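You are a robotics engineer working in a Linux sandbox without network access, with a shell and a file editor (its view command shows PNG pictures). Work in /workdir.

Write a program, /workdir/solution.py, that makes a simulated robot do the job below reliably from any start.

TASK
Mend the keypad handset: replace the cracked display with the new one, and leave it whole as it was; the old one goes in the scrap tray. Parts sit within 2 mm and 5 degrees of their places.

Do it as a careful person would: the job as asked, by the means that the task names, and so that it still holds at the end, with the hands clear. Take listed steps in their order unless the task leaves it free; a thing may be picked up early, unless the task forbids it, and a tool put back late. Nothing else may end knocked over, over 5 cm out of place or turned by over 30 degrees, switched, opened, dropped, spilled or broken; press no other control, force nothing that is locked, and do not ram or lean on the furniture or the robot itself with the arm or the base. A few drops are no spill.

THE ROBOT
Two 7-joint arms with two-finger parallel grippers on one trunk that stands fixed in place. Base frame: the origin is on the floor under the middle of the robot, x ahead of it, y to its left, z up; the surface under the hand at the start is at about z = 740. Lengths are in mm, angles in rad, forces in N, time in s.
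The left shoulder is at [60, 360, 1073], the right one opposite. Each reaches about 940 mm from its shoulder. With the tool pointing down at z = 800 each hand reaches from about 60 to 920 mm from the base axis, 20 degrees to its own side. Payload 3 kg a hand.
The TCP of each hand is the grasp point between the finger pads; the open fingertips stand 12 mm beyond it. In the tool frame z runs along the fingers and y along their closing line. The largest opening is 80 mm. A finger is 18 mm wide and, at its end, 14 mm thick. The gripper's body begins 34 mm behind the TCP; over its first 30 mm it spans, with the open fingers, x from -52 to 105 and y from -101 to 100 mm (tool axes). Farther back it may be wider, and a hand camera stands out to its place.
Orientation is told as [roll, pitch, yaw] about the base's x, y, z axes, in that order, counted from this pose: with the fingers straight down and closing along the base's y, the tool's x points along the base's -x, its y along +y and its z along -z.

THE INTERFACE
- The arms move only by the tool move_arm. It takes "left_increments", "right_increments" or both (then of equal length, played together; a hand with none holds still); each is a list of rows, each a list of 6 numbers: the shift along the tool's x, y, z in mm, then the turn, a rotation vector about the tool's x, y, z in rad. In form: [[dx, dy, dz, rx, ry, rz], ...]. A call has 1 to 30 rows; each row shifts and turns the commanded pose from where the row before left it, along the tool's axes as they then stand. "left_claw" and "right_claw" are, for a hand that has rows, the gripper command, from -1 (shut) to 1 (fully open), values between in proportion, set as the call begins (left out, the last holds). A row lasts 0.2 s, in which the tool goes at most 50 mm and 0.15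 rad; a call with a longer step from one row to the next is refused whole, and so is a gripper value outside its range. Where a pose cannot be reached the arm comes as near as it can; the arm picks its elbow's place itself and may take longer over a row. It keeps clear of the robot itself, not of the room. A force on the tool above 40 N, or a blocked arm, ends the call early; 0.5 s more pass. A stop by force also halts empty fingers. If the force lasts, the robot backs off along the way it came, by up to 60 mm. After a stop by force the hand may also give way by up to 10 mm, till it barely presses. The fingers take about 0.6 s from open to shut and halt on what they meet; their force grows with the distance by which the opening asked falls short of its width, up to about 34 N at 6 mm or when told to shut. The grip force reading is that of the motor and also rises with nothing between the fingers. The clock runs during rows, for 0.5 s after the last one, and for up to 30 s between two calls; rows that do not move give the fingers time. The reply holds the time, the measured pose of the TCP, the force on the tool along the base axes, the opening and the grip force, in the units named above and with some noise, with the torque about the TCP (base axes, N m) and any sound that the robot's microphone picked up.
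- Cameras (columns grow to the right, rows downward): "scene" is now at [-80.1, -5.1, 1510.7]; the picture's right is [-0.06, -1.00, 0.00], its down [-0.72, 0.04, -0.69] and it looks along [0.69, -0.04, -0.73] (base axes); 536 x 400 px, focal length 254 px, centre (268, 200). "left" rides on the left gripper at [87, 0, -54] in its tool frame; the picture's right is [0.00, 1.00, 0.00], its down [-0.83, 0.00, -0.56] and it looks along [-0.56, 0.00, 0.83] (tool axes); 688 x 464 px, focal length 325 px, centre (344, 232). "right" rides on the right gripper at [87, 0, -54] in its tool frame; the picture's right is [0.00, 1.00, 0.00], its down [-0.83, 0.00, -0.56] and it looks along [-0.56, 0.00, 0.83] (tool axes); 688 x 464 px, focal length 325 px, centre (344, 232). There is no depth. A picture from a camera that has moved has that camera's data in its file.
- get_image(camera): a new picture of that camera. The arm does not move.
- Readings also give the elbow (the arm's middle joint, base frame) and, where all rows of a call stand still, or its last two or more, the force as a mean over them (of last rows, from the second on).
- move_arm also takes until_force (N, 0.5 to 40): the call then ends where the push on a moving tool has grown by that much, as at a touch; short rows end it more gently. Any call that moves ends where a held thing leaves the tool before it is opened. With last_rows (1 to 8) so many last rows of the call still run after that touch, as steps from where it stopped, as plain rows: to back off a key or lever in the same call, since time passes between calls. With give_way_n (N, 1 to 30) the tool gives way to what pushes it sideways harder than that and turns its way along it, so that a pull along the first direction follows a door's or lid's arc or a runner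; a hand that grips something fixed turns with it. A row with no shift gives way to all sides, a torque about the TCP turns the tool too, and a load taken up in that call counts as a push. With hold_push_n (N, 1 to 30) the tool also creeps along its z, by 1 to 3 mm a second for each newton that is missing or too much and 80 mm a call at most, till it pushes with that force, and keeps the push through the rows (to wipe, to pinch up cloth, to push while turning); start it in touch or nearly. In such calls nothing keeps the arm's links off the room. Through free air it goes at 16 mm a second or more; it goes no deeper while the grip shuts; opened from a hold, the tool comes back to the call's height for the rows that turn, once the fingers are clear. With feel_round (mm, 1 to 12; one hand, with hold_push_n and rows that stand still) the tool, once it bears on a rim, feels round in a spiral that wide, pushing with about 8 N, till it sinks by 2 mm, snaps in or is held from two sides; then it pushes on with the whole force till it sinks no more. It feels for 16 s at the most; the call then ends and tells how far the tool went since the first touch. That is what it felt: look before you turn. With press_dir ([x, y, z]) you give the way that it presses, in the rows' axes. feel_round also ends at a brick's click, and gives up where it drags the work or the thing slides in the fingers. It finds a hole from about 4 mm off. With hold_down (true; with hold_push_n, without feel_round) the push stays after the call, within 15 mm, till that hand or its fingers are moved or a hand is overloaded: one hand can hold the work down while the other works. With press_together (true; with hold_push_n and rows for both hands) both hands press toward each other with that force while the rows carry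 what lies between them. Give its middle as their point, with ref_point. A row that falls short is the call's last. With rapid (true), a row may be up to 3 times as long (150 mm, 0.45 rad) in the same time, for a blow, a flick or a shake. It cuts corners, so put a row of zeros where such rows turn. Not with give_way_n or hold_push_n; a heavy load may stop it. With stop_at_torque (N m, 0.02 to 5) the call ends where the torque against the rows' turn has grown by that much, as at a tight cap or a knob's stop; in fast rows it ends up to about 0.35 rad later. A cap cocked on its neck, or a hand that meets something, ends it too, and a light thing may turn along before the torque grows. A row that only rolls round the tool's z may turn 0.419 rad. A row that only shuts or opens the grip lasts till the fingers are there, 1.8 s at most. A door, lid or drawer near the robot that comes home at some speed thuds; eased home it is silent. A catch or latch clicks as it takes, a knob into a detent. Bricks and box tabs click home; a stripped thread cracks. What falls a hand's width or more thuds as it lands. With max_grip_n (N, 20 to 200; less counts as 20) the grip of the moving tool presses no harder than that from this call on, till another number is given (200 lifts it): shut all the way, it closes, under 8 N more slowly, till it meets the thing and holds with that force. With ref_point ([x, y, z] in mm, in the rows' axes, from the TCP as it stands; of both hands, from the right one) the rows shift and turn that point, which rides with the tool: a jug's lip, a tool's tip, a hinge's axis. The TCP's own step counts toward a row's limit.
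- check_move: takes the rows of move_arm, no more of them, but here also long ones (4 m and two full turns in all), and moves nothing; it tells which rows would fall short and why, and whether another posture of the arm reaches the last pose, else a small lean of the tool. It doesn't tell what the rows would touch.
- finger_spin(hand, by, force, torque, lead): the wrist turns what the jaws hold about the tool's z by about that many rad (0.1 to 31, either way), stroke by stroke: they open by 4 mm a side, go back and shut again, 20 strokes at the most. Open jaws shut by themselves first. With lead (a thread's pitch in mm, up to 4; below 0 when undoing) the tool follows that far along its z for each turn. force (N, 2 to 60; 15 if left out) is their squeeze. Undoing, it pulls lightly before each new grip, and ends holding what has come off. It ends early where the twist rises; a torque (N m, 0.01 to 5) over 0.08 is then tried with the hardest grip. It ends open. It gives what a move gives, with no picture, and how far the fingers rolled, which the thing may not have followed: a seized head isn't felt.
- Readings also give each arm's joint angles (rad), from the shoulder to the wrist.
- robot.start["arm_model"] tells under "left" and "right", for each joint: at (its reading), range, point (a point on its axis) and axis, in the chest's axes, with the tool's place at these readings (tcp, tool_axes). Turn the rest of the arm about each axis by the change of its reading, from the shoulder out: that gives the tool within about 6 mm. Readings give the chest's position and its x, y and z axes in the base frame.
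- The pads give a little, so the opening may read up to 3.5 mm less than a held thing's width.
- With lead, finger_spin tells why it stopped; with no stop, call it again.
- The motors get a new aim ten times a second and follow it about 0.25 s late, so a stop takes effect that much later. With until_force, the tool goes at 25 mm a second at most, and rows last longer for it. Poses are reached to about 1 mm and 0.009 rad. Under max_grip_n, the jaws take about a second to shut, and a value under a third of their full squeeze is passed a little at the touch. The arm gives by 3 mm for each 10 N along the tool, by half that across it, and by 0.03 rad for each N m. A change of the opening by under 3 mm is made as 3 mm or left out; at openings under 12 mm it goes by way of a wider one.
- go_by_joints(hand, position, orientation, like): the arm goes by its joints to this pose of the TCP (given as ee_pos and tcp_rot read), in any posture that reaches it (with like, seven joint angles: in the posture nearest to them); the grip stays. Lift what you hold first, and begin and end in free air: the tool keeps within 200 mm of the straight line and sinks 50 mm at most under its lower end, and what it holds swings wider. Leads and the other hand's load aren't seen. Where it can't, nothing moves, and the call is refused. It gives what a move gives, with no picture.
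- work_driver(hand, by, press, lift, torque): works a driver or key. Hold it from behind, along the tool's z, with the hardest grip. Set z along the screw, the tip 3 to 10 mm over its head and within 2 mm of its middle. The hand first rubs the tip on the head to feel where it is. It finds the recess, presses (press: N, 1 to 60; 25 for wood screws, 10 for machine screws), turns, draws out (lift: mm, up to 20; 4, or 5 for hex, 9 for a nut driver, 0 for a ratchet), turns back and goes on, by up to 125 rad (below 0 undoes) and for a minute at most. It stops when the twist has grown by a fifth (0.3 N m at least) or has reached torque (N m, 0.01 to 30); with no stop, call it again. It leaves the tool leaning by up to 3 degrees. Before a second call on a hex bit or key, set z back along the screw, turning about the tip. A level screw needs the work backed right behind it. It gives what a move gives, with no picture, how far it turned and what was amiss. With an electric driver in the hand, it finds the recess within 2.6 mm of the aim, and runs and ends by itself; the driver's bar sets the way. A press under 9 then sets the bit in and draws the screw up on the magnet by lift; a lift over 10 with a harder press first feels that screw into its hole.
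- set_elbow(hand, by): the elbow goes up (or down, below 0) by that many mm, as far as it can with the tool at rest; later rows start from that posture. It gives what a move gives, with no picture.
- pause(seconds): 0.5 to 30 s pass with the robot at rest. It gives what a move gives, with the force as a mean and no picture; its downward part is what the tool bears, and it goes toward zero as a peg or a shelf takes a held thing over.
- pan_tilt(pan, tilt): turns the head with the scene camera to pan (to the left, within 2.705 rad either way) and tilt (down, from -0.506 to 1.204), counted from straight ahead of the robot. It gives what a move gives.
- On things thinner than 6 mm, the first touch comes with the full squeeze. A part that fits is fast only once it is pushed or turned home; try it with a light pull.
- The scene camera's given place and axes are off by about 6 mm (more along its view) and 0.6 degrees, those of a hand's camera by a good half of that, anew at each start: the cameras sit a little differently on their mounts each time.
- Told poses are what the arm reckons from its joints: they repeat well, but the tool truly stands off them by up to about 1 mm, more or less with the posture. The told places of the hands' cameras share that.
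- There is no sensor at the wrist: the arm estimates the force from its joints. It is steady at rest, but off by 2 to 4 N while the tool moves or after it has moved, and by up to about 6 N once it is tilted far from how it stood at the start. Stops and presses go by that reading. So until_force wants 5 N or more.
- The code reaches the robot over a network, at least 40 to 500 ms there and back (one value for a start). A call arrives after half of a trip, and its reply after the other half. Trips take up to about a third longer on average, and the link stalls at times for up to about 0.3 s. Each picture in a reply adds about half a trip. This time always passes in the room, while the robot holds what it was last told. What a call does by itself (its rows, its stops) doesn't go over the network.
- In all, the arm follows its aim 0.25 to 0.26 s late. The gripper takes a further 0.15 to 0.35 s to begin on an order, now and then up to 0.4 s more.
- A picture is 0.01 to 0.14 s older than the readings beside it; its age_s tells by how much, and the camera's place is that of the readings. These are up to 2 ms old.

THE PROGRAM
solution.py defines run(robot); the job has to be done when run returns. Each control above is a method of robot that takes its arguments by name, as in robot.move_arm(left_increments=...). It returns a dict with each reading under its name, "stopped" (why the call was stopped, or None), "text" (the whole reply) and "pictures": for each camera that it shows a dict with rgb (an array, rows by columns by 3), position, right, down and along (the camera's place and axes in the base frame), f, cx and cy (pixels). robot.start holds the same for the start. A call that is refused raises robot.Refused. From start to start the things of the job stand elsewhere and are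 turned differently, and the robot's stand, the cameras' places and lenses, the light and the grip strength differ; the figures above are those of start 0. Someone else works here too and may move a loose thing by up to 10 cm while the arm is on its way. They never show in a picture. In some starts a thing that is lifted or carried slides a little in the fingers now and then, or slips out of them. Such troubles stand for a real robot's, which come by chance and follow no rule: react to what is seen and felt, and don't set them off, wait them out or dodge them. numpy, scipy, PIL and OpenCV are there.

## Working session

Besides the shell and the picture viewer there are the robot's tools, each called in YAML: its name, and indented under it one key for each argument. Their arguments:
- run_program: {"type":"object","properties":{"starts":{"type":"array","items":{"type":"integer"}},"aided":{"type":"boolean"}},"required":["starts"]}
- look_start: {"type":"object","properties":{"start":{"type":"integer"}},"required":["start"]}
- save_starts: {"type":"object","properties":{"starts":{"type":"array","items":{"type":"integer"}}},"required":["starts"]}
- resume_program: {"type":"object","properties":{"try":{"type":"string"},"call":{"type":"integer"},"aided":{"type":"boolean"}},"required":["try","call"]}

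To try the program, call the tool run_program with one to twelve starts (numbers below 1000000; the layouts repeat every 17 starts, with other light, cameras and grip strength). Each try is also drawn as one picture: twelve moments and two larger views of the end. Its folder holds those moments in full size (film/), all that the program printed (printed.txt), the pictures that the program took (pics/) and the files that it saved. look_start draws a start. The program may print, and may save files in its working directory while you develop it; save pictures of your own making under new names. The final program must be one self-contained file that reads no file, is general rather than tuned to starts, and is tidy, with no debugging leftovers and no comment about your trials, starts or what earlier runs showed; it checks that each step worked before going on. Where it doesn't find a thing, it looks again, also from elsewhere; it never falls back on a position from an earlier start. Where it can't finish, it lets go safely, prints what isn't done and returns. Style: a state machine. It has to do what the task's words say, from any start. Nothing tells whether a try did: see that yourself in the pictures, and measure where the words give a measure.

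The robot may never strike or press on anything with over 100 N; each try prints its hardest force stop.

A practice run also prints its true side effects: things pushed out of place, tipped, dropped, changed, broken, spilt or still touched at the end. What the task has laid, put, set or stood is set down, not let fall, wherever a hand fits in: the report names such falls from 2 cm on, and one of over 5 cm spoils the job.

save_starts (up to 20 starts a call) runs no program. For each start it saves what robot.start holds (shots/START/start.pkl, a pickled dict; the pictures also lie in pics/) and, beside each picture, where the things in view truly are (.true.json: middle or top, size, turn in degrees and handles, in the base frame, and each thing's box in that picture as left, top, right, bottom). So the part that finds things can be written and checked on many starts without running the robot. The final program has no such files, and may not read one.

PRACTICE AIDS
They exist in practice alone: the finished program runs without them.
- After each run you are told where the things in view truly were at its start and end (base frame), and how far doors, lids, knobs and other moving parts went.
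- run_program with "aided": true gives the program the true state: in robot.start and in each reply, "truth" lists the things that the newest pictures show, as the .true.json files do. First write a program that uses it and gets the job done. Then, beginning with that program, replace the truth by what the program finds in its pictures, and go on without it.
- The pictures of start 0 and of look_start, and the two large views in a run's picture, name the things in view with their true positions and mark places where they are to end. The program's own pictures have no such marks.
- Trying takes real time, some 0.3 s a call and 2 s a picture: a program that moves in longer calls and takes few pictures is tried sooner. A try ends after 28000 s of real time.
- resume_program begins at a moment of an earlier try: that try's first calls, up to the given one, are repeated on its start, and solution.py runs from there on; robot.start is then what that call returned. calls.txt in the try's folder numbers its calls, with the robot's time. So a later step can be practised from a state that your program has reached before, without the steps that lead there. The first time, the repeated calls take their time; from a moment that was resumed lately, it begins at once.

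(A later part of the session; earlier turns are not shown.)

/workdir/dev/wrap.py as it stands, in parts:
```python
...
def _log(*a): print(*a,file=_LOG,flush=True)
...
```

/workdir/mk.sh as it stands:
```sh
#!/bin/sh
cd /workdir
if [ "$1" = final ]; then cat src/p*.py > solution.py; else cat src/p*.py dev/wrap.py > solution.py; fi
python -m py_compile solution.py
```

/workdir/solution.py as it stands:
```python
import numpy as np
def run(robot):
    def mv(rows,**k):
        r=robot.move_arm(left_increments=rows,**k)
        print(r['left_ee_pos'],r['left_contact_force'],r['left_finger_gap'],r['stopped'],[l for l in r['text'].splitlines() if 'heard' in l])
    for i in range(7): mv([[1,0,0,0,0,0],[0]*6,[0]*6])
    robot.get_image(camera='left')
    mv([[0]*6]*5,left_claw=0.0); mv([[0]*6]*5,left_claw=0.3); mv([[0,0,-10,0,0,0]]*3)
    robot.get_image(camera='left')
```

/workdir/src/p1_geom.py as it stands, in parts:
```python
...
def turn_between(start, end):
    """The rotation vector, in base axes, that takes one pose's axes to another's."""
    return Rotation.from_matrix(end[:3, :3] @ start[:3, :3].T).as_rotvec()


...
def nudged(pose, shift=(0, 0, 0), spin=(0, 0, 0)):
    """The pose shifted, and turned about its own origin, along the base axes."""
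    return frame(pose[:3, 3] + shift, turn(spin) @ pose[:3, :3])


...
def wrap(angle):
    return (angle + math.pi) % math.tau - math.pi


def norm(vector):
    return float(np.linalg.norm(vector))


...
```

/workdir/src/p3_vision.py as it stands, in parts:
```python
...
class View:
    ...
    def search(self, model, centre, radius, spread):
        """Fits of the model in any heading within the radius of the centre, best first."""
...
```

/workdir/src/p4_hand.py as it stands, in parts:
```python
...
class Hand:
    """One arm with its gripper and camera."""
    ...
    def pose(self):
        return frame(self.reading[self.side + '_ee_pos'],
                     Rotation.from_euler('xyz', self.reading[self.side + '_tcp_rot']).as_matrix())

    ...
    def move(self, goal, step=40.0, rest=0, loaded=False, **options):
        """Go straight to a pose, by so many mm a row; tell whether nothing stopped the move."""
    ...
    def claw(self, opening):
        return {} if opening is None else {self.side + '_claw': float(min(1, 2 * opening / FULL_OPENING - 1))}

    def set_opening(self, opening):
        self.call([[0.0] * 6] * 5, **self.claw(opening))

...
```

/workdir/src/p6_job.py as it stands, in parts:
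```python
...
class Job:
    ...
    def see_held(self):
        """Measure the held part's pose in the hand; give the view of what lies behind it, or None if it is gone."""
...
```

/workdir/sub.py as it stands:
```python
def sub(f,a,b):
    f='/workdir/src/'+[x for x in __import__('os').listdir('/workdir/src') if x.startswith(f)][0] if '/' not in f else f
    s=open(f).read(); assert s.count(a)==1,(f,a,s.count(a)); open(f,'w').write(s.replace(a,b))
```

```bash
cd /workdir; ./mk.sh; cat > slides.py <<'E'
import sys,glob,re,numpy as np
n=0
for d in sorted(sum((glob.glob(f'/workdir/runs/{r}_start*') for r in sys.argv[1:]),[])):
    prev=None; st=''; moves=[]
    for l in open(d+'/log.txt'):
        if l.startswith('STATE'):
            st=' '.join(l.split()[1:4])
            if 'grasp' in l: prev=None
        m=re.match(r'\s+held True \[(.*) \| (.*)\] (m\S+)',l)
        if m:
            v=np.array([float(x) for x in (m[1]+' '+m[2]).split()]); n+=1
            if prev is not None and (np.abs(v-prev)[:3].max()>0.9 or np.abs(v-prev)[3:].max()>2.2): print(d.split('/')[-1],st,(v-prev).round(1),m[3])
            prev=v
print(n)
E
python slides.py 012 014 015 016 019 020; cat > slips.py <<'E'
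import sys,glob,re,numpy as np
for d in sorted(sum((glob.glob(f'/workdir/runs/{r}_start*') for r in sys.argv[1:]),[])):
    L=open(d+'/log.txt').read().splitlines(); pos=None; st=''
    for i,l in enumerate(L):
        if l.startswith('STATE'): st=' '.join(l.split()[1:4])
        m=re.match(r'\s+mv . (\d+) .* t (\S+) \[([^\]]*)\]',l)
        if m:
            p=np.array([float(x) for x in m[3].split(',')])
            if 'left the tool' in l:
                s=next((x for x in L[i:] if 'spot' in x and 'True' in x),'')
                q=re.search(r'\[(.*?)\]',s)
                print(d.split('/')[-1][:3],d.split('start')[-1],st,'row',re.search(r'row (\d+)',l)[1],'/',m[1],pos.round().astype(int),'->',p.round().astype(int),'lies',[round(float(x)) for x in q[1].replace('|','').split()] if q else None)
            pos=p
E
python slips.py 012 014 015 016 019 020
```

```text
014_start1 line_up display frame [ 0.2  0.  -0.4  0.  -4.7  0.2] m0.98
014_start4 lower_in keypad into [ 1.  -0.1 -0.4 -0.8  1.8 -0.3] m0.76
014_start4 lay_down keypad into [ 1.   0.  -0.3 -0.2  2.2  0. ] m0.74
014_start4 lower_in keypad into [ 0.9 -0.1 -0.4 -0.5  1.7 -0.2] m0.75
014_start4 lower_in keypad into [-0.9  0.   0.5  0.2 -2.2  0.1] m0.86
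014_start4 lower_in keypad into [ 1.  -0.  -0.5 -0.2  1.8 -0.2] m0.78
014_start4 line_up keypad into [-1.   0.   0.5  0.2 -1.8  0.1] m0.87
016_start104 line_up display frame [ 0.2  0.  -0.4  0.  -4.   0. ] m0.92
016_start105 line_up new display [ 0.   0.1 -1.4  3.7  0.   0. ] m0.89
016_start109 line_up new display [-0.   0.1 -1.4  2.7 -0.1 -0.2] m0.80
016_start109 line_up front cover [-0.3  0.  -3.  -0.1  3.2  0. ] m0.86
019_start113 line_up new display [-0.1  0.1 -2.2  1.7  1.9 -0.1] m0.90
019_start113 line_up front cover [-0.2  0.  -2.6  0.3  2.1  0.2] m0.85
019_start120 line_up front cover [ 0.1  0.  -3.7  0.   1.8  0.2] m0.80
020_start114 lay_down new display [-0.8  0.  -1.5  0.5  4.3  0.3] m0.84
020_start132 line_up display frame [ 0.2 -0.1 -0.3 -0.2 -3.   0. ] m0.95
020_start138 line_up display frame [ 0.1  0.   0.1  0.4 -5.6 -0.1] m0.55
1992
012 3 lay_down keypad onto row 14 / 15 [638  16 797] -> [500 122 795] lies [509, 115, 740, 0, 0, -1]
012 4 lay_down front cover row 8 / 16 [664 -85 799] -> [565 -85 799] lies [587, -87, 761, 8, -21, -1]
012 4 lay_down keypad onto row 6 / 15 [638 -86 798] -> [585 -46 797] lies [595, -28, 747, -19, 0, 13]
012 6 lay_down cracked display row 6 / 20 [788 -85 791] -> [740 -26 790] lies [758, -29, 742, -19, -1, 0]
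012 6 carry_in keypad into row 12 / 15 [598  19 793] -> [716 -68 794] lies [677, -39, 746, -5, -12, 18]
014 1 carry_in keypad into row 12 / 15 [450  70 795] -> [570 -20 795] lies [527, 12, 747, -5, -10, 24]
014 12 lay_down display frame row 16 / 16 [764  16 793] -> [ 644 -134  793] lies [646, -134, 739, 0, 0, 0]
014 7 lay_down display frame row 6 / 20 [714  64 793] -> [663 119 794] lies [683, 118, 748, -20, 0, 0]
014 7 carry_in display frame row 6 / 6 [680 172 762] -> [680 172 794] lies [688, 170, 740, 0, 0, 0]
015 19 lay_down keypad onto row 6 / 15 [688 -35 797] -> [656 -92 796] lies [673, -109, 744, 8, 4, -25]
016 102 scrap cracked display row 15 / 22 [688 -85 791] -> [661 113 788] lies [664, 91, 740, 2, 0, 1]
016 103 lay_down keypad onto row 5 / 15 [588 -35 796] -> [543  -2 795] lies [525, 6, 745, -6, -10, 30]
016 107 carry_in new display row 4 / 19 [ 642 -188  788] -> [ 662 -146  787] lies [644, -177, 753, 0, 0, 4]
016 109 lay_down keypad onto row 13 / 14 [688  65 798] -> [548 140 794] lies [555, 135, 740, 0, 1, 0]
019 114 grasp display frame row 2 / 5 [763  15 782] -> [764  15 783] lies [643, -135, 740, 0, 0, 0]
019 114 carry_in keypad into row 9 / 15 [599 120 794] -> [686  53 794] lies [670, 61, 744, -1, -11, 6]
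019 114 grasp keypad into row 3 / 5 [662  60 757] -> [662  60 758] lies [599, 120, 739, 0, 0, 0]
019 114 lay_down keypad into row 9 / 9 [592 120 794] -> [593 120 762] lies [599, 120, 739, 0, 0, 0]
019 122 scrap cracked display row 4 / 22 [688  15 791] -> [682  55 790] lies [686, 29, 771, 0, 0, 0]
020 114 lay_down display frame row 5 / 18 [763  15 792] -> [709  51 793] lies [734, 35, 770, -2, -3, 2]
020 132 lay_down keypad onto row 3 / 12 [547 119 760] -> [548 119 757] lies [548, 119, 740, -1, 0, 0]
020 132 lay_down display frame row 5 / 23 [714  15 791] -> [656 -13 791] lies [658, -49, 747, 16, 1, -11]
020 132 lay_down display frame row 5 / 6 [612 -40 760] -> [612 -40 786] lies [624, -40, 744, 5, -3, -8]
020 134 lay_down cracked display row 8 / 8 [629 140 786] -> [630 140 758] lies [630, 140, 739, 0, 0, 0]
020 134 carry_in new display row 17 / 18 [ 627 -232  788] -> [787 -86 788] lies [771, -102, 770, 0, 4, 4]
020 136 grasp display frame row 6 / 6 [484  64 753] -> [484  64 762] lies [485, 63, 739, 0, 0, 0]
020 138 scrap cracked display row 6 / 22 [736 -34 791] -> [726  44 790] lies [733, 24, 742, -15, -4, -8]
020 138 carry_in front cover row 15 / 16 [520 -36 797] -> [716 -37 803] lies [607, -23, 754, -3, -16, 1]
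```

```bash
cd /workdir; python - <<'E'
from sub import sub
sub('p5',"""        \"\"\"The height at which a part's underside clears all that lies on its way.\"\"\"""","""        \"\"\"The height at which a part's underside clears all that lies on its way, even if it slides a little.\"\"\"""")
sub('p5',"""        return max([self.fixture.pose[2, 3] + 26] + tops) + 6
""","""        return max([self.fixture.pose[2, 3] + 21] + tops) + HEADROOM
""")
sub('p5',"""PEDESTAL_TOP = 14.0
""","""PEDESTAL_TOP = 14.0
HEADROOM = 11.5
""")
sub('p6',"""        if start[2, 3] > hand.aim[2, 3] + 1 and not hand.move(start, 6):
            return False
""","""        if start[2, 3] > hand.aim[2, 3] + 1 and not (hand.move(start, 6) and self.see_held()):
            return False
""")
E
./mk.sh
```

```text
(no output)
```

run_program:
  starts: [138,141,142,143,144,145,146,147,148,149,150,151]

```text
start 138: the program ran to its end; ended at 365 s after 252 calls; force stops 0; side effects: none; picture: runs/022_start138/film.png
truly, at the start (base frame, mm): new display middle [728.0, -208.0, 756.0], turned -110.0 degrees; keypad middle [688.0, -35.0, 776.0], turned -90.0 degrees; phone body middle [714.0, -35.0, 767.0], turned -90.0 degrees; display frame middle [714.0, -35.0, 772.0], turned -90.0 degrees; front cover middle [714.0, -35.0, 773.0], turned -90.0 degrees; cracked display middle [738.0, -35.0, 771.0], turned -90.0 degrees; scrap tray top [699.0, 235.0, 744.0], turned -90.0 degrees; scrap tray middle [699.0, 235.0, 753.0], turned -90.0 degrees; red parts board middle [728.0, -208.0, 747.0], turned -110.0 degrees
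truly, at the end (base frame, mm): new display middle [738.0, -35.0, 771.0], turned -90.0 degrees; keypad middle [688.0, -35.0, 776.0], turned -90.0 degrees; phone body middle [714.0, -35.0, 767.0], turned -90.0 degrees; front cover middle [714.0, -35.0, 773.0], turned -90.0 degrees; cracked display middle [700.0, 235.0, 746.0], turned -90.0 degrees; scrap tray top [699.0, 235.0, 744.0], turned -90.0 degrees
The new display is in, the handset is shut, and the cracked display lies in the scrap tray.

start 141: the program ran to its end; ended at 498 s after 328 calls; force stops 0; side effects: none; picture: runs/022_start141/film.png
truly, at the start (base frame, mm): new display middle [641.0, -189.0, 756.0], turned -88.0 degrees; keypad middle [688.0, 15.0, 776.0], turned -90.0 degrees; phone body middle [714.0, 15.0, 767.0], turned -90.0 degrees; display frame middle [714.0, 15.0, 772.0], turned -90.0 degrees; front cover middle [714.0, 15.0, 773.0], turned -90.0 degrees; cracked display middle [738.0, 15.0, 771.0], turned -90.0 degrees; scrap tray top [699.0, 285.0, 744.0], turned -90.0 degrees; scrap tray middle [699.0, 285.0, 753.0], turned -90.0 degrees; red parts board middle [641.0, -189.0, 747.0], turned -88.0 degrees
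truly, at the end (base frame, mm): new display middle [738.0, 15.0, 771.0], turned -90.0 degrees; keypad middle [688.0, 14.0, 776.0], turned -89.0 degrees; phone body middle [714.0, 15.0, 767.0], turned -90.0 degrees; front cover middle [714.0, 15.0, 773.0], turned -89.0 degrees; cracked display middle [702.0, 284.0, 746.0], turned -90.0 degrees; scrap tray top [699.0, 285.0, 744.0], turned -90.0 degrees
The display frame slipped out of the fingers.
The new display slipped out of the fingers.
The display frame slipped out of the fingers.
The new display is in, the handset is shut, and the cracked display lies in the scrap tray.

start 142: the program ran to its end; ended at 476 s after 306 calls; force stops 0; side effects: none; picture: runs/022_start142/film.png
truly, at the start (base frame, mm): new display middle [676.0, -303.0, 756.0], turned -122.0 degrees; keypad middle [738.0, -85.0, 776.0], turned -90.0 degrees; phone body middle [764.0, -85.0, 767.0], turned -90.0 degrees; display frame middle [764.0, -85.0, 772.0], turned -90.0 degrees; front cover middle [764.0, -85.0, 773.0], turned -90.0 degrees; cracked display middle [788.0, -85.0, 771.0], turned -90.0 degrees; scrap tray top [749.0, 185.0, 744.0], turned -90.0 degrees; red parts board middle [676.0, -303.0, 747.0], turned -122.0 degrees; scrap tray middle [749.0, 185.0, 753.0], turned -90.0 degrees
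truly, at the end (base frame, mm): new display middle [788.0, -85.0, 771.0], turned -90.0 degrees; keypad middle [738.0, -85.0, 776.0], turned -90.0 degrees; phone body middle [764.0, -85.0, 767.0], turned -90.0 degrees; front cover middle [764.0, -85.0, 773.0], turned -91.0 degrees; cracked display middle [750.0, 185.0, 746.0], turned -90.0 degrees; scrap tray top [749.0, 185.0, 744.0], turned -90.0 degrees
The keypad slipped out of the fingers.
The new display slipped out of the fingers.
The new display is in, the handset is shut, and the cracked display lies in the scrap tray.

start 143: the program ran to its end; ended at 364 s after 270 calls; force stops 0; side effects: none; picture: runs/022_start143/film.png
truly, at the start (base frame, mm): new display middle [574.0, 2.0, 756.0], turned -69.0 degrees; keypad middle [688.0, 65.0, 776.0], turned -90.0 degrees; phone body middle [714.0, 65.0, 767.0], turned -90.0 degrees; display frame middle [714.0, 65.0, 772.0], turned -90.0 degrees; front cover middle [714.0, 65.0, 773.0], turned -90.0 degrees; cracked display middle [738.0, 65.0, 771.0], turned -90.0 degrees; scrap tray top [699.0, 335.0, 744.0], turned -90.0 degrees; scrap tray middle [699.0, 335.0, 753.0], turned -90.0 degrees; red parts board middle [574.0, 2.0, 747.0], turned -69.0 degrees
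truly, at the end (base frame, mm): new display middle [738.0, 65.0, 771.0], turned -90.0 degrees; keypad middle [688.0, 64.0, 776.0], turned -89.0 degrees; phone body middle [714.0, 65.0, 767.0], turned -90.0 degrees; display frame middle [714.0, 65.0, 772.0], turned -89.0 degrees; front cover middle [714.0, 65.0, 773.0], turned -89.0 degrees; cracked display middle [701.0, 335.0, 746.0], turned -89.0 degrees; scrap tray top [699.0, 335.0, 744.0], turned -90.0 degrees
The new display is in, the handset is shut, and the cracked display lies in the scrap tray.

start 144: the program ran to its end; ended at 363 s after 246 calls; force stops 0; side effects: none; picture: runs/022_start144/film.png
truly, at the start (base frame, mm): new display middle [554.0, -249.0, 756.0], turned -118.0 degrees; keypad middle [638.0, -135.0, 776.0], turned -90.0 degrees; phone body middle [664.0, -135.0, 767.0], turned -90.0 degrees; display frame middle [664.0, -135.0, 772.0], turned -90.0 degrees; front cover middle [664.0, -135.0, 773.0], turned -90.0 degrees; cracked display middle [688.0, -135.0, 771.0], turned -90.0 degrees; scrap tray top [649.0, 135.0, 744.0], turned -90.0 degrees; red parts board middle [554.0, -249.0, 747.0], turned -118.0 degrees; scrap tray middle [649.0, 135.0, 753.0], turned -90.0 degrees; leaflet middle [886.0, -94.0, 873.0], turned -87.0 degrees
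truly, at the end (base frame, mm): new display middle [688.0, -135.0, 771.0], turned -90.0 degrees; keypad middle [638.0, -135.0, 776.0], turned -90.0 degrees; phone body middle [664.0, -135.0, 767.0], turned -90.0 degrees; display frame middle [664.0, -135.0, 772.0], turned -90.0 degrees; front cover middle [664.0, -135.0, 773.0], turned -90.0 degrees; cracked display middle [652.0, 136.0, 746.0], turned -90.0 degrees; scrap tray top [649.0, 135.0, 744.0], turned -90.0 degrees; red parts board middle [554.0, -249.0, 747.0], turned -118.0 degrees
The new display is in, the handset is shut, and the cracked display lies in the scrap tray.

start 145: the program ran to its end; ended at 360 s after 252 calls; force stops 0; side effects: none; picture: runs/022_start145/film.png
truly, at the start (base frame, mm): new display middle [671.0, -251.0, 756.0], turned -69.0 degrees; keypad middle [688.0, -35.0, 776.0], turned -90.0 degrees; phone body middle [714.0, -35.0, 767.0], turned -90.0 degrees; display frame middle [714.0, -35.0, 772.0], turned -90.0 degrees; front cover middle [714.0, -35.0, 773.0], turned -90.0 degrees; cracked display middle [738.0, -35.0, 771.0], turned -90.0 degrees; scrap tray top [699.0, 235.0, 744.0], turned -90.0 degrees; red parts board middle [671.0, -251.0, 747.0], turned -69.0 degrees; scrap tray middle [699.0, 235.0, 753.0], turned -90.0 degrees
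truly, at the end (base frame, mm): new display middle [738.0, -35.0, 771.0], turned -90.0 degrees; keypad middle [688.0, -35.0, 776.0], turned -91.0 degrees; phone body middle [714.0, -35.0, 767.0], turned -90.0 degrees; front cover middle [714.0, -35.0, 773.0], turned -91.0 degrees; cracked display middle [701.0, 235.0, 746.0], turned -90.0 degrees; scrap tray top [699.0, 235.0, 744.0], turned -90.0 degrees
The new display is in, the handset is shut, and the cracked display lies in the scrap tray.

start 146: the program ran to its end; ended at 374 s after 252 calls; force stops 0; side effects: none; picture: runs/022_start146/film.png
truly, at the start (base frame, mm): new display middle [673.0, -260.0, 756.0], turned -54.0 degrees; keypad middle [688.0, -35.0, 776.0], turned -90.0 degrees; phone body middle [714.0, -35.0, 767.0], turned -90.0 degrees; display frame middle [714.0, -35.0, 772.0], turned -90.0 degrees; front cover middle [714.0, -35.0, 773.0], turned -90.0 degrees; cracked display middle [738.0, -35.0, 771.0], turned -90.0 degrees; scrap tray top [699.0, 235.0, 744.0], turned -90.0 degrees; scrap tray middle [699.0, 235.0, 753.0], turned -90.0 degrees; red parts board middle [673.0, -260.0, 747.0], turned -54.0 degrees
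truly, at the end (base frame, mm): new display middle [738.0, -35.0, 771.0], turned -90.0 degrees; keypad middle [688.0, -35.0, 776.0], turned -90.0 degrees; phone body middle [714.0, -35.0, 767.0], turned -90.0 degrees; display frame middle [714.0, -35.0, 772.0], turned -90.0 degrees; front cover middle [714.0, -35.0, 773.0], turned -90.0 degrees; cracked display middle [700.0, 233.0, 746.0], turned -90.0 degrees; scrap tray top [699.0, 232.0, 744.0], turned -90.0 degrees
The new display is in, the handset is shut, and the cracked display lies in the scrap tray.

start 147: the program ran to its end; ended at 407 s after 284 calls; force stops 0; side effects: none; picture: runs/022_start147/film.png
truly, at the start (base frame, mm): new display middle [681.0, -314.0, 756.0], turned -107.0 degrees; keypad middle [738.0, -85.0, 776.0], turned -90.0 degrees; phone body middle [764.0, -85.0, 767.0], turned -90.0 degrees; display frame middle [764.0, -85.0, 772.0], turned -90.0 degrees; front cover middle [764.0, -85.0, 773.0], turned -90.0 degrees; cracked display middle [788.0, -85.0, 771.0], turned -90.0 degrees; scrap tray top [749.0, 185.0, 744.0], turned -90.0 degrees; scrap tray middle [749.0, 185.0, 753.0], turned -90.0 degrees; red parts board middle [681.0, -314.0, 747.0], turned -107.0 degrees
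truly, at the end (base frame, mm): new display middle [788.0, -85.0, 771.0], turned -90.0 degrees; keypad middle [738.0, -85.0, 776.0], turned -90.0 degrees; phone body middle [764.0, -85.0, 767.0], turned -90.0 degrees; front cover middle [764.0, -85.0, 773.0], turned -90.0 degrees; cracked display middle [751.0, 185.0, 746.0], turned -91.0 degrees; scrap tray top [749.0, 185.0, 744.0], turned -90.0 degrees
The new display is in, the handset is shut, and the cracked display lies in the scrap tray.

start 148: the program ran to its end; ended at 362 s after 256 calls; force stops 0; side effects: none; picture: runs/022_start148/film.png
truly, at the start (base frame, mm): new display middle [792.0, -151.0, 756.0], turned -99.0 degrees; keypad middle [738.0, 15.0, 776.0], turned -90.0 degrees; phone body middle [764.0, 15.0, 767.0], turned -90.0 degrees; display frame middle [764.0, 15.0, 772.0], turned -90.0 degrees; front cover middle [764.0, 15.0, 773.0], turned -90.0 degrees; cracked display middle [788.0, 15.0, 771.0], turned -90.0 degrees; scrap tray top [749.0, 285.0, 744.0], turned -90.0 degrees; red parts board middle [792.0, -151.0, 747.0], turned -99.0 degrees; scrap tray middle [749.0, 285.0, 753.0], turned -90.0 degrees
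truly, at the end (base frame, mm): new display middle [788.0, 15.0, 771.0], turned -90.0 degrees; keypad middle [738.0, 16.0, 776.0], turned -91.0 degrees; phone body middle [764.0, 15.0, 767.0], turned -90.0 degrees; display frame middle [764.0, 15.0, 772.0], turned -91.0 degrees; front cover middle [764.0, 15.0, 773.0], turned -91.0 degrees; cracked display middle [750.0, 286.0, 746.0], turned -90.0 degrees; scrap tray top [749.0, 286.0, 744.0], turned -90.0 degrees
The new display is in, the handset is shut, and the cracked display lies in the scrap tray.

start 149: the program ran to its end; ended at 416 s after 245 calls; force stops 0; side effects: none; picture: runs/022_start149/film.png
truly, at the start (base frame, mm): new display middle [613.0, -128.0, 756.0], turned -68.0 degrees; keypad middle [688.0, 15.0, 776.0], turned -90.0 degrees; phone body middle [714.0, 15.0, 767.0], turned -90.0 degrees; display frame middle [714.0, 15.0, 772.0], turned -90.0 degrees; front cover middle [714.0, 15.0, 773.0], turned -90.0 degrees; cracked display middle [738.0, 15.0, 771.0], turned -90.0 degrees; scrap tray top [699.0, 285.0, 744.0], turned -90.0 degrees; scrap tray middle [699.0, 285.0, 753.0], turned -90.0 degrees; red parts board middle [613.0, -128.0, 747.0], turned -68.0 degrees
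truly, at the end (base frame, mm): new display middle [738.0, 15.0, 771.0], turned -90.0 degrees; keypad middle [688.0, 15.0, 776.0], turned -90.0 degrees; phone body middle [714.0, 15.0, 767.0], turned -90.0 degrees; display frame middle [714.0, 15.0, 772.0], turned -90.0 degrees; front cover middle [714.0, 15.0, 773.0], turned -90.0 degrees; cracked display middle [701.0, 285.0, 746.0], turned -91.0 degrees; scrap tray top [699.0, 285.0, 744.0], turned -90.0 degrees
The new display is in, the handset is shut, and the cracked display lies in the scrap tray.

start 150: the program ran to its end; ended at 484 s after 296 calls; force stops 0; side effects: none; picture: runs/022_start150/film.png
truly, at the start (base frame, mm): new display middle [813.0, -255.0, 756.0], turned -112.0 degrees; keypad middle [738.0, -85.0, 776.0], turned -90.0 degrees; phone body middle [764.0, -85.0, 767.0], turned -90.0 degrees; display frame middle [764.0, -85.0, 772.0], turned -90.0 degrees; front cover middle [764.0, -85.0, 773.0], turned -90.0 degrees; cracked display middle [788.0, -85.0, 771.0], turned -90.0 degrees; scrap tray top [749.0, 185.0, 744.0], turned -90.0 degrees; scrap tray middle [749.0, 185.0, 753.0], turned -90.0 degrees; red parts board middle [813.0, -255.0, 747.0], turned -112.0 degrees
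truly, at the end (base frame, mm): new display middle [788.0, -85.0, 771.0], turned -90.0 degrees; keypad middle [738.0, -85.0, 776.0], turned -90.0 degrees; phone body middle [764.0, -85.0, 767.0], turned -90.0 degrees; front cover middle [764.0, -85.0, 773.0], turned -90.0 degrees; cracked display middle [752.0, 184.0, 746.0], turned -90.0 degrees; scrap tray top [749.0, 185.0, 744.0], turned -90.0 degrees
The display frame slipped out of the fingers.
The new display is in, the handset is shut, and the cracked display lies in the scrap tray.

start 151: the program ran to its end; ended at 489 s after 304 calls; force stops 0; side effects: none; picture: runs/022_start151/film.png
truly, at the start (base frame, mm): new display middle [627.0, -232.0, 756.0], turned -59.0 degrees; keypad middle [738.0, -85.0, 776.0], turned -90.0 degrees; phone body middle [764.0, -85.0, 767.0], turned -90.0 degrees; display frame middle [764.0, -85.0, 772.0], turned -90.0 degrees; front cover middle [764.0, -85.0, 773.0], turned -90.0 degrees; cracked display middle [788.0, -85.0, 771.0], turned -90.0 degrees; scrap tray top [749.0, 185.0, 744.0], turned -90.0 degrees; red parts board middle [627.0, -232.0, 747.0], turned -59.0 degrees; scrap tray middle [749.0, 185.0, 753.0], turned -90.0 degrees
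truly, at the end (base frame, mm): new display middle [788.0, -85.0, 771.0], turned -90.0 degrees; keypad middle [738.0, -85.0, 776.0], turned -90.0 degrees; phone body middle [764.0, -85.0, 767.0], turned -90.0 degrees; front cover middle [764.0, -85.0, 773.0], turned -91.0 degrees; cracked display middle [750.0, 184.0, 746.0], turned -90.0 degrees; scrap tray top [749.0, 185.0, 744.0], turned -90.0 degrees
The keypad slipped out of the fingers.
The new display is in, the handset is shut, and the cracked display lies in the scrap tray.
```

```bash
cd /workdir; python st.py 022; python slides.py 022; python slips.py 022
```

```text
022_start138 t 364.8  | cov:cGT | key:fcGT | frm:fcGT | old:fcGS | new:fcGlv | frm:fcGlvP | key:fcGlv | cov:fcGlvrP DONE
022_start141 t 498.2  | cov:cGT | key:fcGT | frm:fcGT!LOSTfcGT | old:fcGS | new:fcG!LOSTfc?Glvr | frm:fcG!LOSTfcGlvP | key:fcGlv | cov:fcGlvP DONE
022_start142 t 476.1  | cov:cGT | key:fcGT!LOSTf | frm:fcGT | old:fcGTcGS | new:fcG!LOSTfcGlvr | frm:fcGlvP | key:fcGlv | cov:fcGlvrP DONE
022_start143 t 364.4  | cov:cGT | key:fcGT | frm:fcGT | old:fcGS | new:fcGlv | frm:fcGlvP | key:fcGlv | cov:fcGlvP DONE
022_start144 t 363.1  | cov:cGT | key:fcGT | frm:fcGT | old:fcGS | new:fcGlv | frm:fcGlvP | key:fcGlv | cov:fcGlvP DONE
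022_start145 t 359.8  | cov:cGT | key:fcGT | frm:fcGT | old:fcGS | new:fcGlvr | frm:fcGlvP | key:fcGlv | cov:fcGlvP DONE
022_start146 t 374.0  | cov:cGT | key:fcGT | frm:fcGT | old:fcGS | new:fcGlv | frm:fcGlvP | key:fcGlv | cov:fcGlvP DONE
022_start147 t 407.1  | cov:cGT | key:fcGT | frm:fcGT | old:fcGTcGS | new:fcGlv | frm:fcGlvP | key:fcGlv | cov:fcGlvP DONE
022_start148 t 362.3  | cov:cGT | key:fcGT | frm:fcGT | old:fcGS | new:fcGlv | frm:fcGlvP | key:fcGlv | cov:fcGlvP DONE
022_start149 t 416.3  | cov:cGT | key:fcGT | frm:fcGT | old:fcGS | new:fcGlv | frm:fcGlvP | key:fcGlv | cov:fcGlvP DONE
022_start150 t 484.3  | cov:cGT | key:fcGT | frm:fcGT!LOSTfcGT | old:fcGTcGS | new:fcGlv | frm:fcGlvP | key:fcGlv | cov:fcGlvP DONE
022_start151 t 488.7  | cov:cGT | key:fcGT | frm:fcGT | old:fcGTcGS | new:fcGlv | frm:fcGlvP | key:fcG!LOSTf<inspect>cGlv | cov:fcGlvrP DONE
022_start143 lay_down display frame [ 0.2  0.  -0.4 -0.  -3.7  0. ] m0.96
022_start150 lay_down display frame [ 0.2 -0.  -0.4 -0.2 -4.  -0.2] m0.94
430
022 141 lay_down display frame row 4 / 19 [715  16 797] -> [667  -8 798] lies [696, 5, 771, 0, -3, -1]
022 141 carry_in new display row 18 / 19 [ 641 -189  795] -> [738  14 794] lies [725, -56, 743, 13, 0, 2]
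022 141 grasp display frame row 5 / 6 [505 -90 752] -> [505 -90 761] lies [504, -88, 739, 0, 0, 1]
022 142 lay_down keypad onto row 4 / 11 [ 600 -190  801] -> [ 600 -190  786] lies [600, -191, 739, 0, 0, 0]
022 142 carry_in new display row 10 / 20 [ 676 -303  793] -> [ 735 -188  793] lies [727, -206, 740, 0, 0, -18]
022 150 lay_down display frame row 12 / 18 [763 -86 797] -> [637   0 797] lies [675, -19, 744, -4, -4, -4]
022 151 carry_in keypad into row 5 / 12 [599 -84 799] -> [666 -85 799] lies [647, -85, 740, 0, 0, 0]
```

```bash
cd /workdir; grep -B3 -A3 "spot.*False" runs/022_start141/log.txt | cut -c1-170; cat > dev/fuzz.py <<'E'

_mv=Hand.move; _RS=[None]; _DROPS=[0]
def _fuzz(self,goal,step=40.0,rest=0,loaded=False,**o):
    if _RS[0] is None: _RS[0]=np.random.default_rng(int(abs(self.robot.start['left_ee_pos'][0]*1000+self.robot.start['right_ee_pos'][1]*77))+FUZZ_SEED)
    r=_RS[0]
    d=(goal-self.aim)[:3,3]
    if step==CARRY_STEP and norm(d)>60 and _DROPS[0]<FUZZ_MOST and r.random()<FUZZ_P:
        _DROPS[0]+=1
        f=r.uniform(0.0,0.92); a=self.aim.copy(); sp=turn_between(a,goal); g=min(1,f+60/norm(d))
        _mv(self,nudged(a,f*d,f*sp),step)
        _log('      mv FUZZ drop')
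        _mv(self,nudged(a,g*d,g*sp),step,**self.claw(self.gap+6))
        self.set_opening(0)
        return False
    return _mv(self,goal,step,rest,loaded,**o)
Hand.move=_fuzz
E
cat > fz.sh <<'E'
#!/bin/sh
cd /workdir; (cat src/p*.py dev/wrap.py; echo "FUZZ_SEED,FUZZ_P,FUZZ_MOST=${1:-0},${2:-0.55},${3:-6}"; cat dev/fuzz.py) > solution.py; python -m py_compile solution.py
E
chmod +x fz.sh; ./fz.sh; sed -i "s/t=\[re.search(r' t (\[\\\\d.\]+)',l).group(1) for l in L if '      mv' in l\]/t=[re.search(r' t ([\\\\d.]+)',l).group(1) for l in L if '      mv' in l and 'FUZZ' not in l]/" st.py; grep -n "FUZZ" st.py
```

```text
    pic 32 right
    fixture [714.48 15.32 739.65 | -0.1 0.0 -0.1] m0.74 s0.68 n1 
    spot new display True [724.89 -55.48 744.11 | 12.3 -0.1 2.2] m0.81 s1.00 n1 
    spot cracked display False [701.86 284.48 744.32 | 0.1 -0.1 -0.1] m0.73 s0.57 n14 
    grip ('right', '[718.94 -57.47 756.98 | 7.4 -0.1 2.2]', 38, 50, np.float64(4.5), 638)
      mv r 2  t 240.3 [724.7, -58.8, 819.9] [ -0.7 -12.7  92.4] F [1.0, -1.7, 0.9] gap 58.0 el -320 
      mv r 13 {'right_claw': 0.25} t 243.7 [718.9, -57.2, 821.1] [ 7.2 -0.2  2.2] F [2.3, -0.1, 3.4] gap 49.8 el -261 
17:    t=[re.search(r' t ([\d.]+)',l).group(1) for l in L if '      mv' in l and 'FUZZ' not in l]
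```

run_program:
  starts: [200,201,202,203,204,205,206,207,208,209]
  aided: true

```text
start 200: the program ran to its end; ended at 471 s after 335 calls; force stops 0; side effects: none; picture: runs/023_start200/film.png
truly, at the start (base frame, mm): new display middle [613.0, -128.0, 756.0], turned -68.0 degrees; keypad middle [688.0, 15.0, 776.0], turned -90.0 degrees; phone body middle [714.0, 15.0, 767.0], turned -90.0 degrees; display frame middle [714.0, 15.0, 772.0], turned -90.0 degrees; front cover middle [714.0, 15.0, 773.0], turned -90.0 degrees; cracked display middle [738.0, 15.0, 771.0], turned -90.0 degrees; scrap tray top [699.0, 285.0, 744.0], turned -90.0 degrees; red parts board middle [613.0, -128.0, 747.0], turned -68.0 degrees; scrap tray middle [699.0, 285.0, 753.0], turned -90.0 degrees
truly, at the end (base frame, mm): new display middle [738.0, 15.0, 771.0], turned -90.0 degrees; keypad middle [688.0, 15.0, 776.0], turned -90.0 degrees; phone body middle [714.0, 15.0, 767.0], turned -90.0 degrees; display frame middle [714.0, 15.0, 772.0], turned -90.0 degrees; front cover middle [714.0, 15.0, 773.0], turned -90.0 degrees; cracked display middle [700.0, 286.0, 746.0], turned -75.0 degrees; scrap tray top [699.0, 285.0, 744.0], turned -90.0 degrees
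The front cover slipped out of the fingers.
The keypad slipped out of the fingers.
The keypad slipped out of the fingers.
The display frame slipped out of the fingers.
The display frame slipped out of the fingers.
The cracked display slipped out of the fingers.
The new display is in, the handset is shut, and the cracked display lies in the scrap tray.

start 201: the program ran to its end; ended at 583 s after 412 calls; force stops 0; side effects: none; picture: runs/023_start201/film.png
truly, at the start (base frame, mm): new display middle [813.0, -255.0, 756.0], turned -112.0 degrees; keypad middle [738.0, -85.0, 776.0], turned -90.0 degrees; phone body middle [764.0, -85.0, 767.0], turned -90.0 degrees; display frame middle [764.0, -85.0, 772.0], turned -90.0 degrees; front cover middle [764.0, -85.0, 773.0], turned -90.0 degrees; cracked display middle [788.0, -85.0, 771.0], turned -90.0 degrees; scrap tray top [749.0, 185.0, 744.0], turned -90.0 degrees; red parts board middle [813.0, -255.0, 747.0], turned -112.0 degrees; scrap tray middle [749.0, 185.0, 753.0], turned -90.0 degrees
truly, at the end (base frame, mm): keypad middle [738.0, -85.0, 776.0], turned -90.0 degrees; phone body middle [764.0, -85.0, 767.0], turned -90.0 degrees; front cover middle [764.0, -85.0, 773.0], turned -90.0 degrees; cracked display middle [750.0, 186.0, 746.0], turned -90.0 degrees; scrap tray top [749.0, 185.0, 744.0], turned -90.0 degrees
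The keypad slipped out of the fingers.
The new display slipped out of the fingers.
The new display slipped out of the fingers.
The new display slipped out of the fingers.
The keypad slipped out of the fingers.
The new display is in, the handset is shut, and the cracked display lies in the scrap tray.

start 202: the program ran to its end; ended at 591 s after 328 calls; force stops 0; side effects: none; picture: runs/023_start202/film.png
truly, at the start (base frame, mm): new display middle [627.0, -232.0, 756.0], turned -59.0 degrees; keypad middle [738.0, -85.0, 776.0], turned -90.0 degrees; phone body middle [764.0, -85.0, 767.0], turned -90.0 degrees; display frame middle [764.0, -85.0, 772.0], turned -90.0 degrees; front cover middle [764.0, -85.0, 773.0], turned -90.0 degrees; cracked display middle [788.0, -85.0, 771.0], turned -90.0 degrees; scrap tray top [749.0, 185.0, 744.0], turned -90.0 degrees; red parts board middle [627.0, -232.0, 747.0], turned -59.0 degrees; scrap tray middle [749.0, 185.0, 753.0], turned -90.0 degrees
truly, at the end (base frame, mm): keypad middle [641.0, -89.0, 742.0], turned -79.0 degrees; phone body middle [764.0, -85.0, 767.0], turned -90.0 degrees; display frame middle [764.0, -85.0, 772.0], turned -90.0 degrees; front cover middle [776.0, -237.0, 744.0], turned -90.0 degrees; cracked display middle [751.0, 185.0, 746.0], turned -90.0 degrees; scrap tray top [749.0, 185.0, 744.0], turned -90.0 degrees
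The front cover slipped out of the fingers.
The keypad slipped out of the fingers.
The display frame slipped out of the fingers.
The cracked display slipped out of the fingers.
The cracked display slipped out of the fingers.
The keypad slipped out of the fingers.
Stopped because the keypad is out of reach. Not done: keypad into the handset; front cover into the handset.

start 203: the program ran to its end; ended at 761 s after 513 calls; force stops 0; side effects: none; picture: runs/023_start203/film.png
truly, at the start (base frame, mm): new display middle [802.0, -144.0, 756.0], turned -72.0 degrees; keypad middle [738.0, 65.0, 776.0], turned -90.0 degrees; phone body middle [764.0, 65.0, 767.0], turned -90.0 degrees; display frame middle [764.0, 65.0, 772.0], turned -90.0 degrees; front cover middle [764.0, 65.0, 773.0], turned -90.0 degrees; cracked display middle [788.0, 65.0, 771.0], turned -90.0 degrees; scrap tray top [749.0, 335.0, 744.0], turned -90.0 degrees; scrap tray middle [749.0, 335.0, 753.0], turned -90.0 degrees; red parts board middle [802.0, -144.0, 747.0], turned -72.0 degrees
truly, at the end (base frame, mm): new display middle [788.0, 65.0, 771.0], turned -90.0 degrees; keypad middle [738.0, 65.0, 776.0], turned -90.0 degrees; phone body middle [764.0, 65.0, 767.0], turned -90.0 degrees; display frame middle [764.0, 65.0, 772.0], turned -90.0 degrees; front cover middle [764.0, 65.0, 773.0], turned -90.0 degrees; cracked display middle [752.0, 335.0, 746.0], turned -90.0 degrees; scrap tray top [749.0, 335.0, 744.0], turned -90.0 degrees
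The keypad slipped out of the fingers.
The keypad slipped out of the fingers.
The keypad slipped out of the fingers.
The keypad slipped out of the fingers.
The keypad slipped out of the fingers.
The front cover slipped out of the fingers.
The new display is in, the handset is shut, and the cracked display lies in the scrap tray.

start 204: the program ran to its end; ended at 610 s after 382 calls; force stops 0; side effects: none; picture: runs/023_start204/film.png
truly, at the start (base frame, mm): new display middle [522.0, -187.0, 756.0], turned -56.0 degrees; keypad middle [638.0, -85.0, 776.0], turned -90.0 degrees; phone body middle [664.0, -85.0, 767.0], turned -90.0 degrees; display frame middle [664.0, -85.0, 772.0], turned -90.0 degrees; front cover middle [664.0, -85.0, 773.0], turned -90.0 degrees; cracked display middle [688.0, -85.0, 771.0], turned -90.0 degrees; scrap tray top [649.0, 185.0, 744.0], turned -90.0 degrees; scrap tray middle [649.0, 185.0, 753.0], turned -90.0 degrees; red parts board middle [522.0, -187.0, 747.0], turned -56.0 degrees
truly, at the end (base frame, mm): new display middle [688.0, -85.0, 771.0], turned -90.0 degrees; keypad middle [638.0, -85.0, 776.0], turned -90.0 degrees; phone body middle [664.0, -85.0, 767.0], turned -90.0 degrees; display frame middle [664.0, -85.0, 772.0], turned -90.0 degrees; front cover middle [664.0, -85.0, 773.0], turned -90.0 degrees; cracked display middle [652.0, 185.0, 746.0], turned -91.0 degrees; scrap tray top [649.0, 185.0, 744.0], turned -90.0 degrees; red parts board middle [522.0, -187.0, 747.0], turned -56.0 degrees
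The display frame slipped out of the fingers.
The new display slipped out of the fingers.
The new display slipped out of the fingers.
The display frame slipped out of the fingers.
The display frame slipped out of the fingers.
The keypad slipped out of the fingers.
The new display is in, the handset is shut, and the cracked display lies in the scrap tray.

start 205: the program ran to its end; ended at 486 s after 256 calls; force stops 5, the hardest at 46 N; side effects: none; picture: runs/023_start205/film.png
truly, at the start (base frame, mm): new display middle [583.0, -180.0, 756.0], turned -105.0 degrees; keypad middle [588.0, -35.0, 776.0], turned -90.0 degrees; phone body middle [614.0, -35.0, 767.0], turned -90.0 degrees; display frame middle [614.0, -35.0, 772.0], turned -90.0 degrees; front cover middle [614.0, -35.0, 773.0], turned -90.0 degrees; cracked display middle [638.0, -35.0, 771.0], turned -90.0 degrees; scrap tray top [599.0, 235.0, 744.0], turned -90.0 degrees; scrap tray middle [599.0, 235.0, 753.0], turned -90.0 degrees; red parts board middle [583.0, -180.0, 747.0], turned -105.0 degrees
truly, at the end (base frame, mm): new display middle [583.0, -180.0, 756.0], turned -105.0 degrees; keypad middle [449.0, 70.0, 742.0], turned -90.0 degrees; phone body middle [614.0, -35.0, 767.0], turned -90.0 degrees; display frame middle [433.0, -154.0, 743.0], turned -90.0 degrees; front cover middle [419.0, -35.0, 744.0], turned -90.0 degrees; cracked display middle [597.0, 211.0, 746.0], turned 106.0 degrees; scrap tray top [599.0, 235.0, 744.0], turned -90.0 degrees; scrap tray middle [599.0, 235.0, 753.0], turned -90.0 degrees; red parts board middle [583.0, -180.0, 747.0], turned -105.0 degrees
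The cracked display slipped out of the fingers.
Stopped because the cracked display would not go into the scrap tray. Not done: cracked display into the scrap tray; new display into the handset; display frame into the handset; keypad into the handset; front cover into the handset.

start 206: the program ran to its end; ended at 732 s after 438 calls; force stops 0; side effects: none; picture: runs/023_start206/film.png
truly, at the start (base frame, mm): new display middle [728.0, -208.0, 756.0], turned -110.0 degrees; keypad middle [688.0, -35.0, 776.0], turned -90.0 degrees; phone body middle [714.0, -35.0, 767.0], turned -90.0 degrees; display frame middle [714.0, -35.0, 772.0], turned -90.0 degrees; front cover middle [714.0, -35.0, 773.0], turned -90.0 degrees; cracked display middle [738.0, -35.0, 771.0], turned -90.0 degrees; scrap tray top [699.0, 235.0, 744.0], turned -90.0 degrees; red parts board middle [728.0, -208.0, 747.0], turned -110.0 degrees; scrap tray middle [699.0, 235.0, 753.0], turned -90.0 degrees
truly, at the end (base frame, mm): new display middle [738.0, -35.0, 771.0], turned -90.0 degrees; keypad middle [688.0, -36.0, 776.0], turned -90.0 degrees; phone body middle [714.0, -35.0, 767.0], turned -90.0 degrees; display frame middle [714.0, -35.0, 772.0], turned -89.0 degrees; front cover middle [714.0, -35.0, 773.0], turned -89.0 degrees; cracked display middle [706.0, 209.0, 746.0], turned -90.0 degrees; scrap tray top [699.0, 235.0, 744.0], turned -90.0 degrees
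The keypad slipped out of the fingers.
The display frame slipped out of the fingers.
The cracked display slipped out of the fingers.
The cracked display slipped out of the fingers.
The new display slipped out of the fingers.
The display frame slipped out of the fingers.
The display frame slipped out of the fingers.
The new display is in, the handset is shut, and the cracked display lies in the scrap tray.

start 207: the program ran to its end; ended at 570 s after 386 calls; force stops 0; side effects: none; picture: runs/023_start207/film.png
truly, at the start (base frame, mm): new display middle [534.0, -171.0, 756.0], turned -72.0 degrees; keypad middle [638.0, 15.0, 776.0], turned -90.0 degrees; phone body middle [664.0, 15.0, 767.0], turned -90.0 degrees; display frame middle [664.0, 15.0, 772.0], turned -90.0 degrees; front cover middle [664.0, 15.0, 773.0], turned -90.0 degrees; cracked display middle [688.0, 15.0, 771.0], turned -90.0 degrees; scrap tray top [649.0, 285.0, 744.0], turned -90.0 degrees; scrap tray middle [649.0, 285.0, 753.0], turned -90.0 degrees; red parts board middle [534.0, -171.0, 747.0], turned -72.0 degrees; leaflet middle [883.0, 33.0, 873.0], turned -86.0 degrees
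truly, at the end (base frame, mm): new display middle [688.0, 15.0, 771.0], turned -90.0 degrees; keypad middle [638.0, 14.0, 776.0], turned -89.0 degrees; phone body middle [664.0, 15.0, 767.0], turned -90.0 degrees; display frame middle [664.0, 15.0, 772.0], turned -89.0 degrees; front cover middle [664.0, 15.0, 773.0], turned -90.0 degrees; cracked display middle [653.0, 285.0, 746.0], turned -90.0 degrees; scrap tray top [649.0, 285.0, 744.0], turned -90.0 degrees; red parts board middle [534.0, -171.0, 747.0], turned -72.0 degrees; scrap tray middle [649.0, 285.0, 753.0], turned -90.0 degrees
The front cover slipped out of the fingers.
The front cover slipped out of the fingers.
The front cover slipped out of the fingers.
The keypad slipped out of the fingers.
The keypad slipped out of the fingers.
The display frame slipped out of the fingers.
The new display is in, the handset is shut, and the cracked display lies in the scrap tray.

start 208: the program ran to its end; ended at 539 s after 387 calls; force stops 0; side effects: none; picture: runs/023_start208/film.png
truly, at the start (base frame, mm): new display middle [617.0, -211.0, 756.0], turned -61.0 degrees; keypad middle [638.0, -85.0, 776.0], turned -90.0 degrees; phone body middle [664.0, -85.0, 767.0], turned -90.0 degrees; display frame middle [664.0, -85.0, 772.0], turned -90.0 degrees; front cover middle [664.0, -85.0, 773.0], turned -90.0 degrees; cracked display middle [688.0, -85.0, 771.0], turned -90.0 degrees; scrap tray top [649.0, 185.0, 744.0], turned -90.0 degrees; red parts board middle [617.0, -211.0, 747.0], turned -61.0 degrees; scrap tray middle [649.0, 185.0, 753.0], turned -90.0 degrees
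truly, at the end (base frame, mm): new display middle [688.0, -85.0, 771.0], turned -90.0 degrees; keypad middle [638.0, -85.0, 776.0], turned -90.0 degrees; phone body middle [664.0, -85.0, 767.0], turned -90.0 degrees; display frame middle [664.0, -85.0, 772.0], turned -90.0 degrees; front cover middle [664.0, -85.0, 773.0], turned -90.0 degrees; cracked display middle [651.0, 185.0, 746.0], turned -90.0 degrees; scrap tray top [649.0, 185.0, 744.0], turned -90.0 degrees
The front cover slipped out of the fingers.
The front cover slipped out of the fingers.
The keypad slipped out of the fingers.
The display frame slipped out of the fingers.
The cracked display slipped out of the fingers.
The new display slipped out of the fingers.
The new display is in, the handset is shut, and the cracked display lies in the scrap tray.

start 209: the program ran to its end; ended at 739 s after 473 calls; force stops 0; side effects: none; picture: runs/023_start209/film.png
truly, at the start (base frame, mm): new display middle [641.0, -189.0, 756.0], turned -88.0 degrees; keypad middle [688.0, 15.0, 776.0], turned -90.0 degrees; phone body middle [714.0, 15.0, 767.0], turned -90.0 degrees; display frame middle [714.0, 15.0, 772.0], turned -90.0 degrees; front cover middle [714.0, 15.0, 773.0], turned -90.0 degrees; cracked display middle [738.0, 15.0, 771.0], turned -90.0 degrees; scrap tray top [699.0, 285.0, 744.0], turned -90.0 degrees; scrap tray middle [699.0, 285.0, 753.0], turned -90.0 degrees; red parts board middle [641.0, -189.0, 747.0], turned -88.0 degrees; leaflet middle [918.0, 87.0, 873.0], turned -100.0 degrees
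truly, at the end (base frame, mm): new display middle [738.0, 15.0, 771.0], turned -90.0 degrees; keypad middle [688.0, 15.0, 776.0], turned -91.0 degrees; phone body middle [714.0, 15.0, 767.0], turned -90.0 degrees; display frame middle [714.0, 15.0, 772.0], turned -91.0 degrees; front cover middle [714.0, 15.0, 773.0], turned -90.0 degrees; cracked display middle [695.0, 264.0, 746.0], turned -92.0 degrees; scrap tray top [699.0, 285.0, 744.0], turned -90.0 degrees
The keypad slipped out of the fingers.
The keypad slipped out of the fingers.
The display frame slipped out of the fingers.
The cracked display slipped out of the fingers.
The cracked display slipped out of the fingers.
The new display slipped out of the fingers.
The new display slipped out of the fingers.
The keypad slipped out of the fingers.
The new display is in, the handset is shut, and the cracked display lies in the scrap tray.
```

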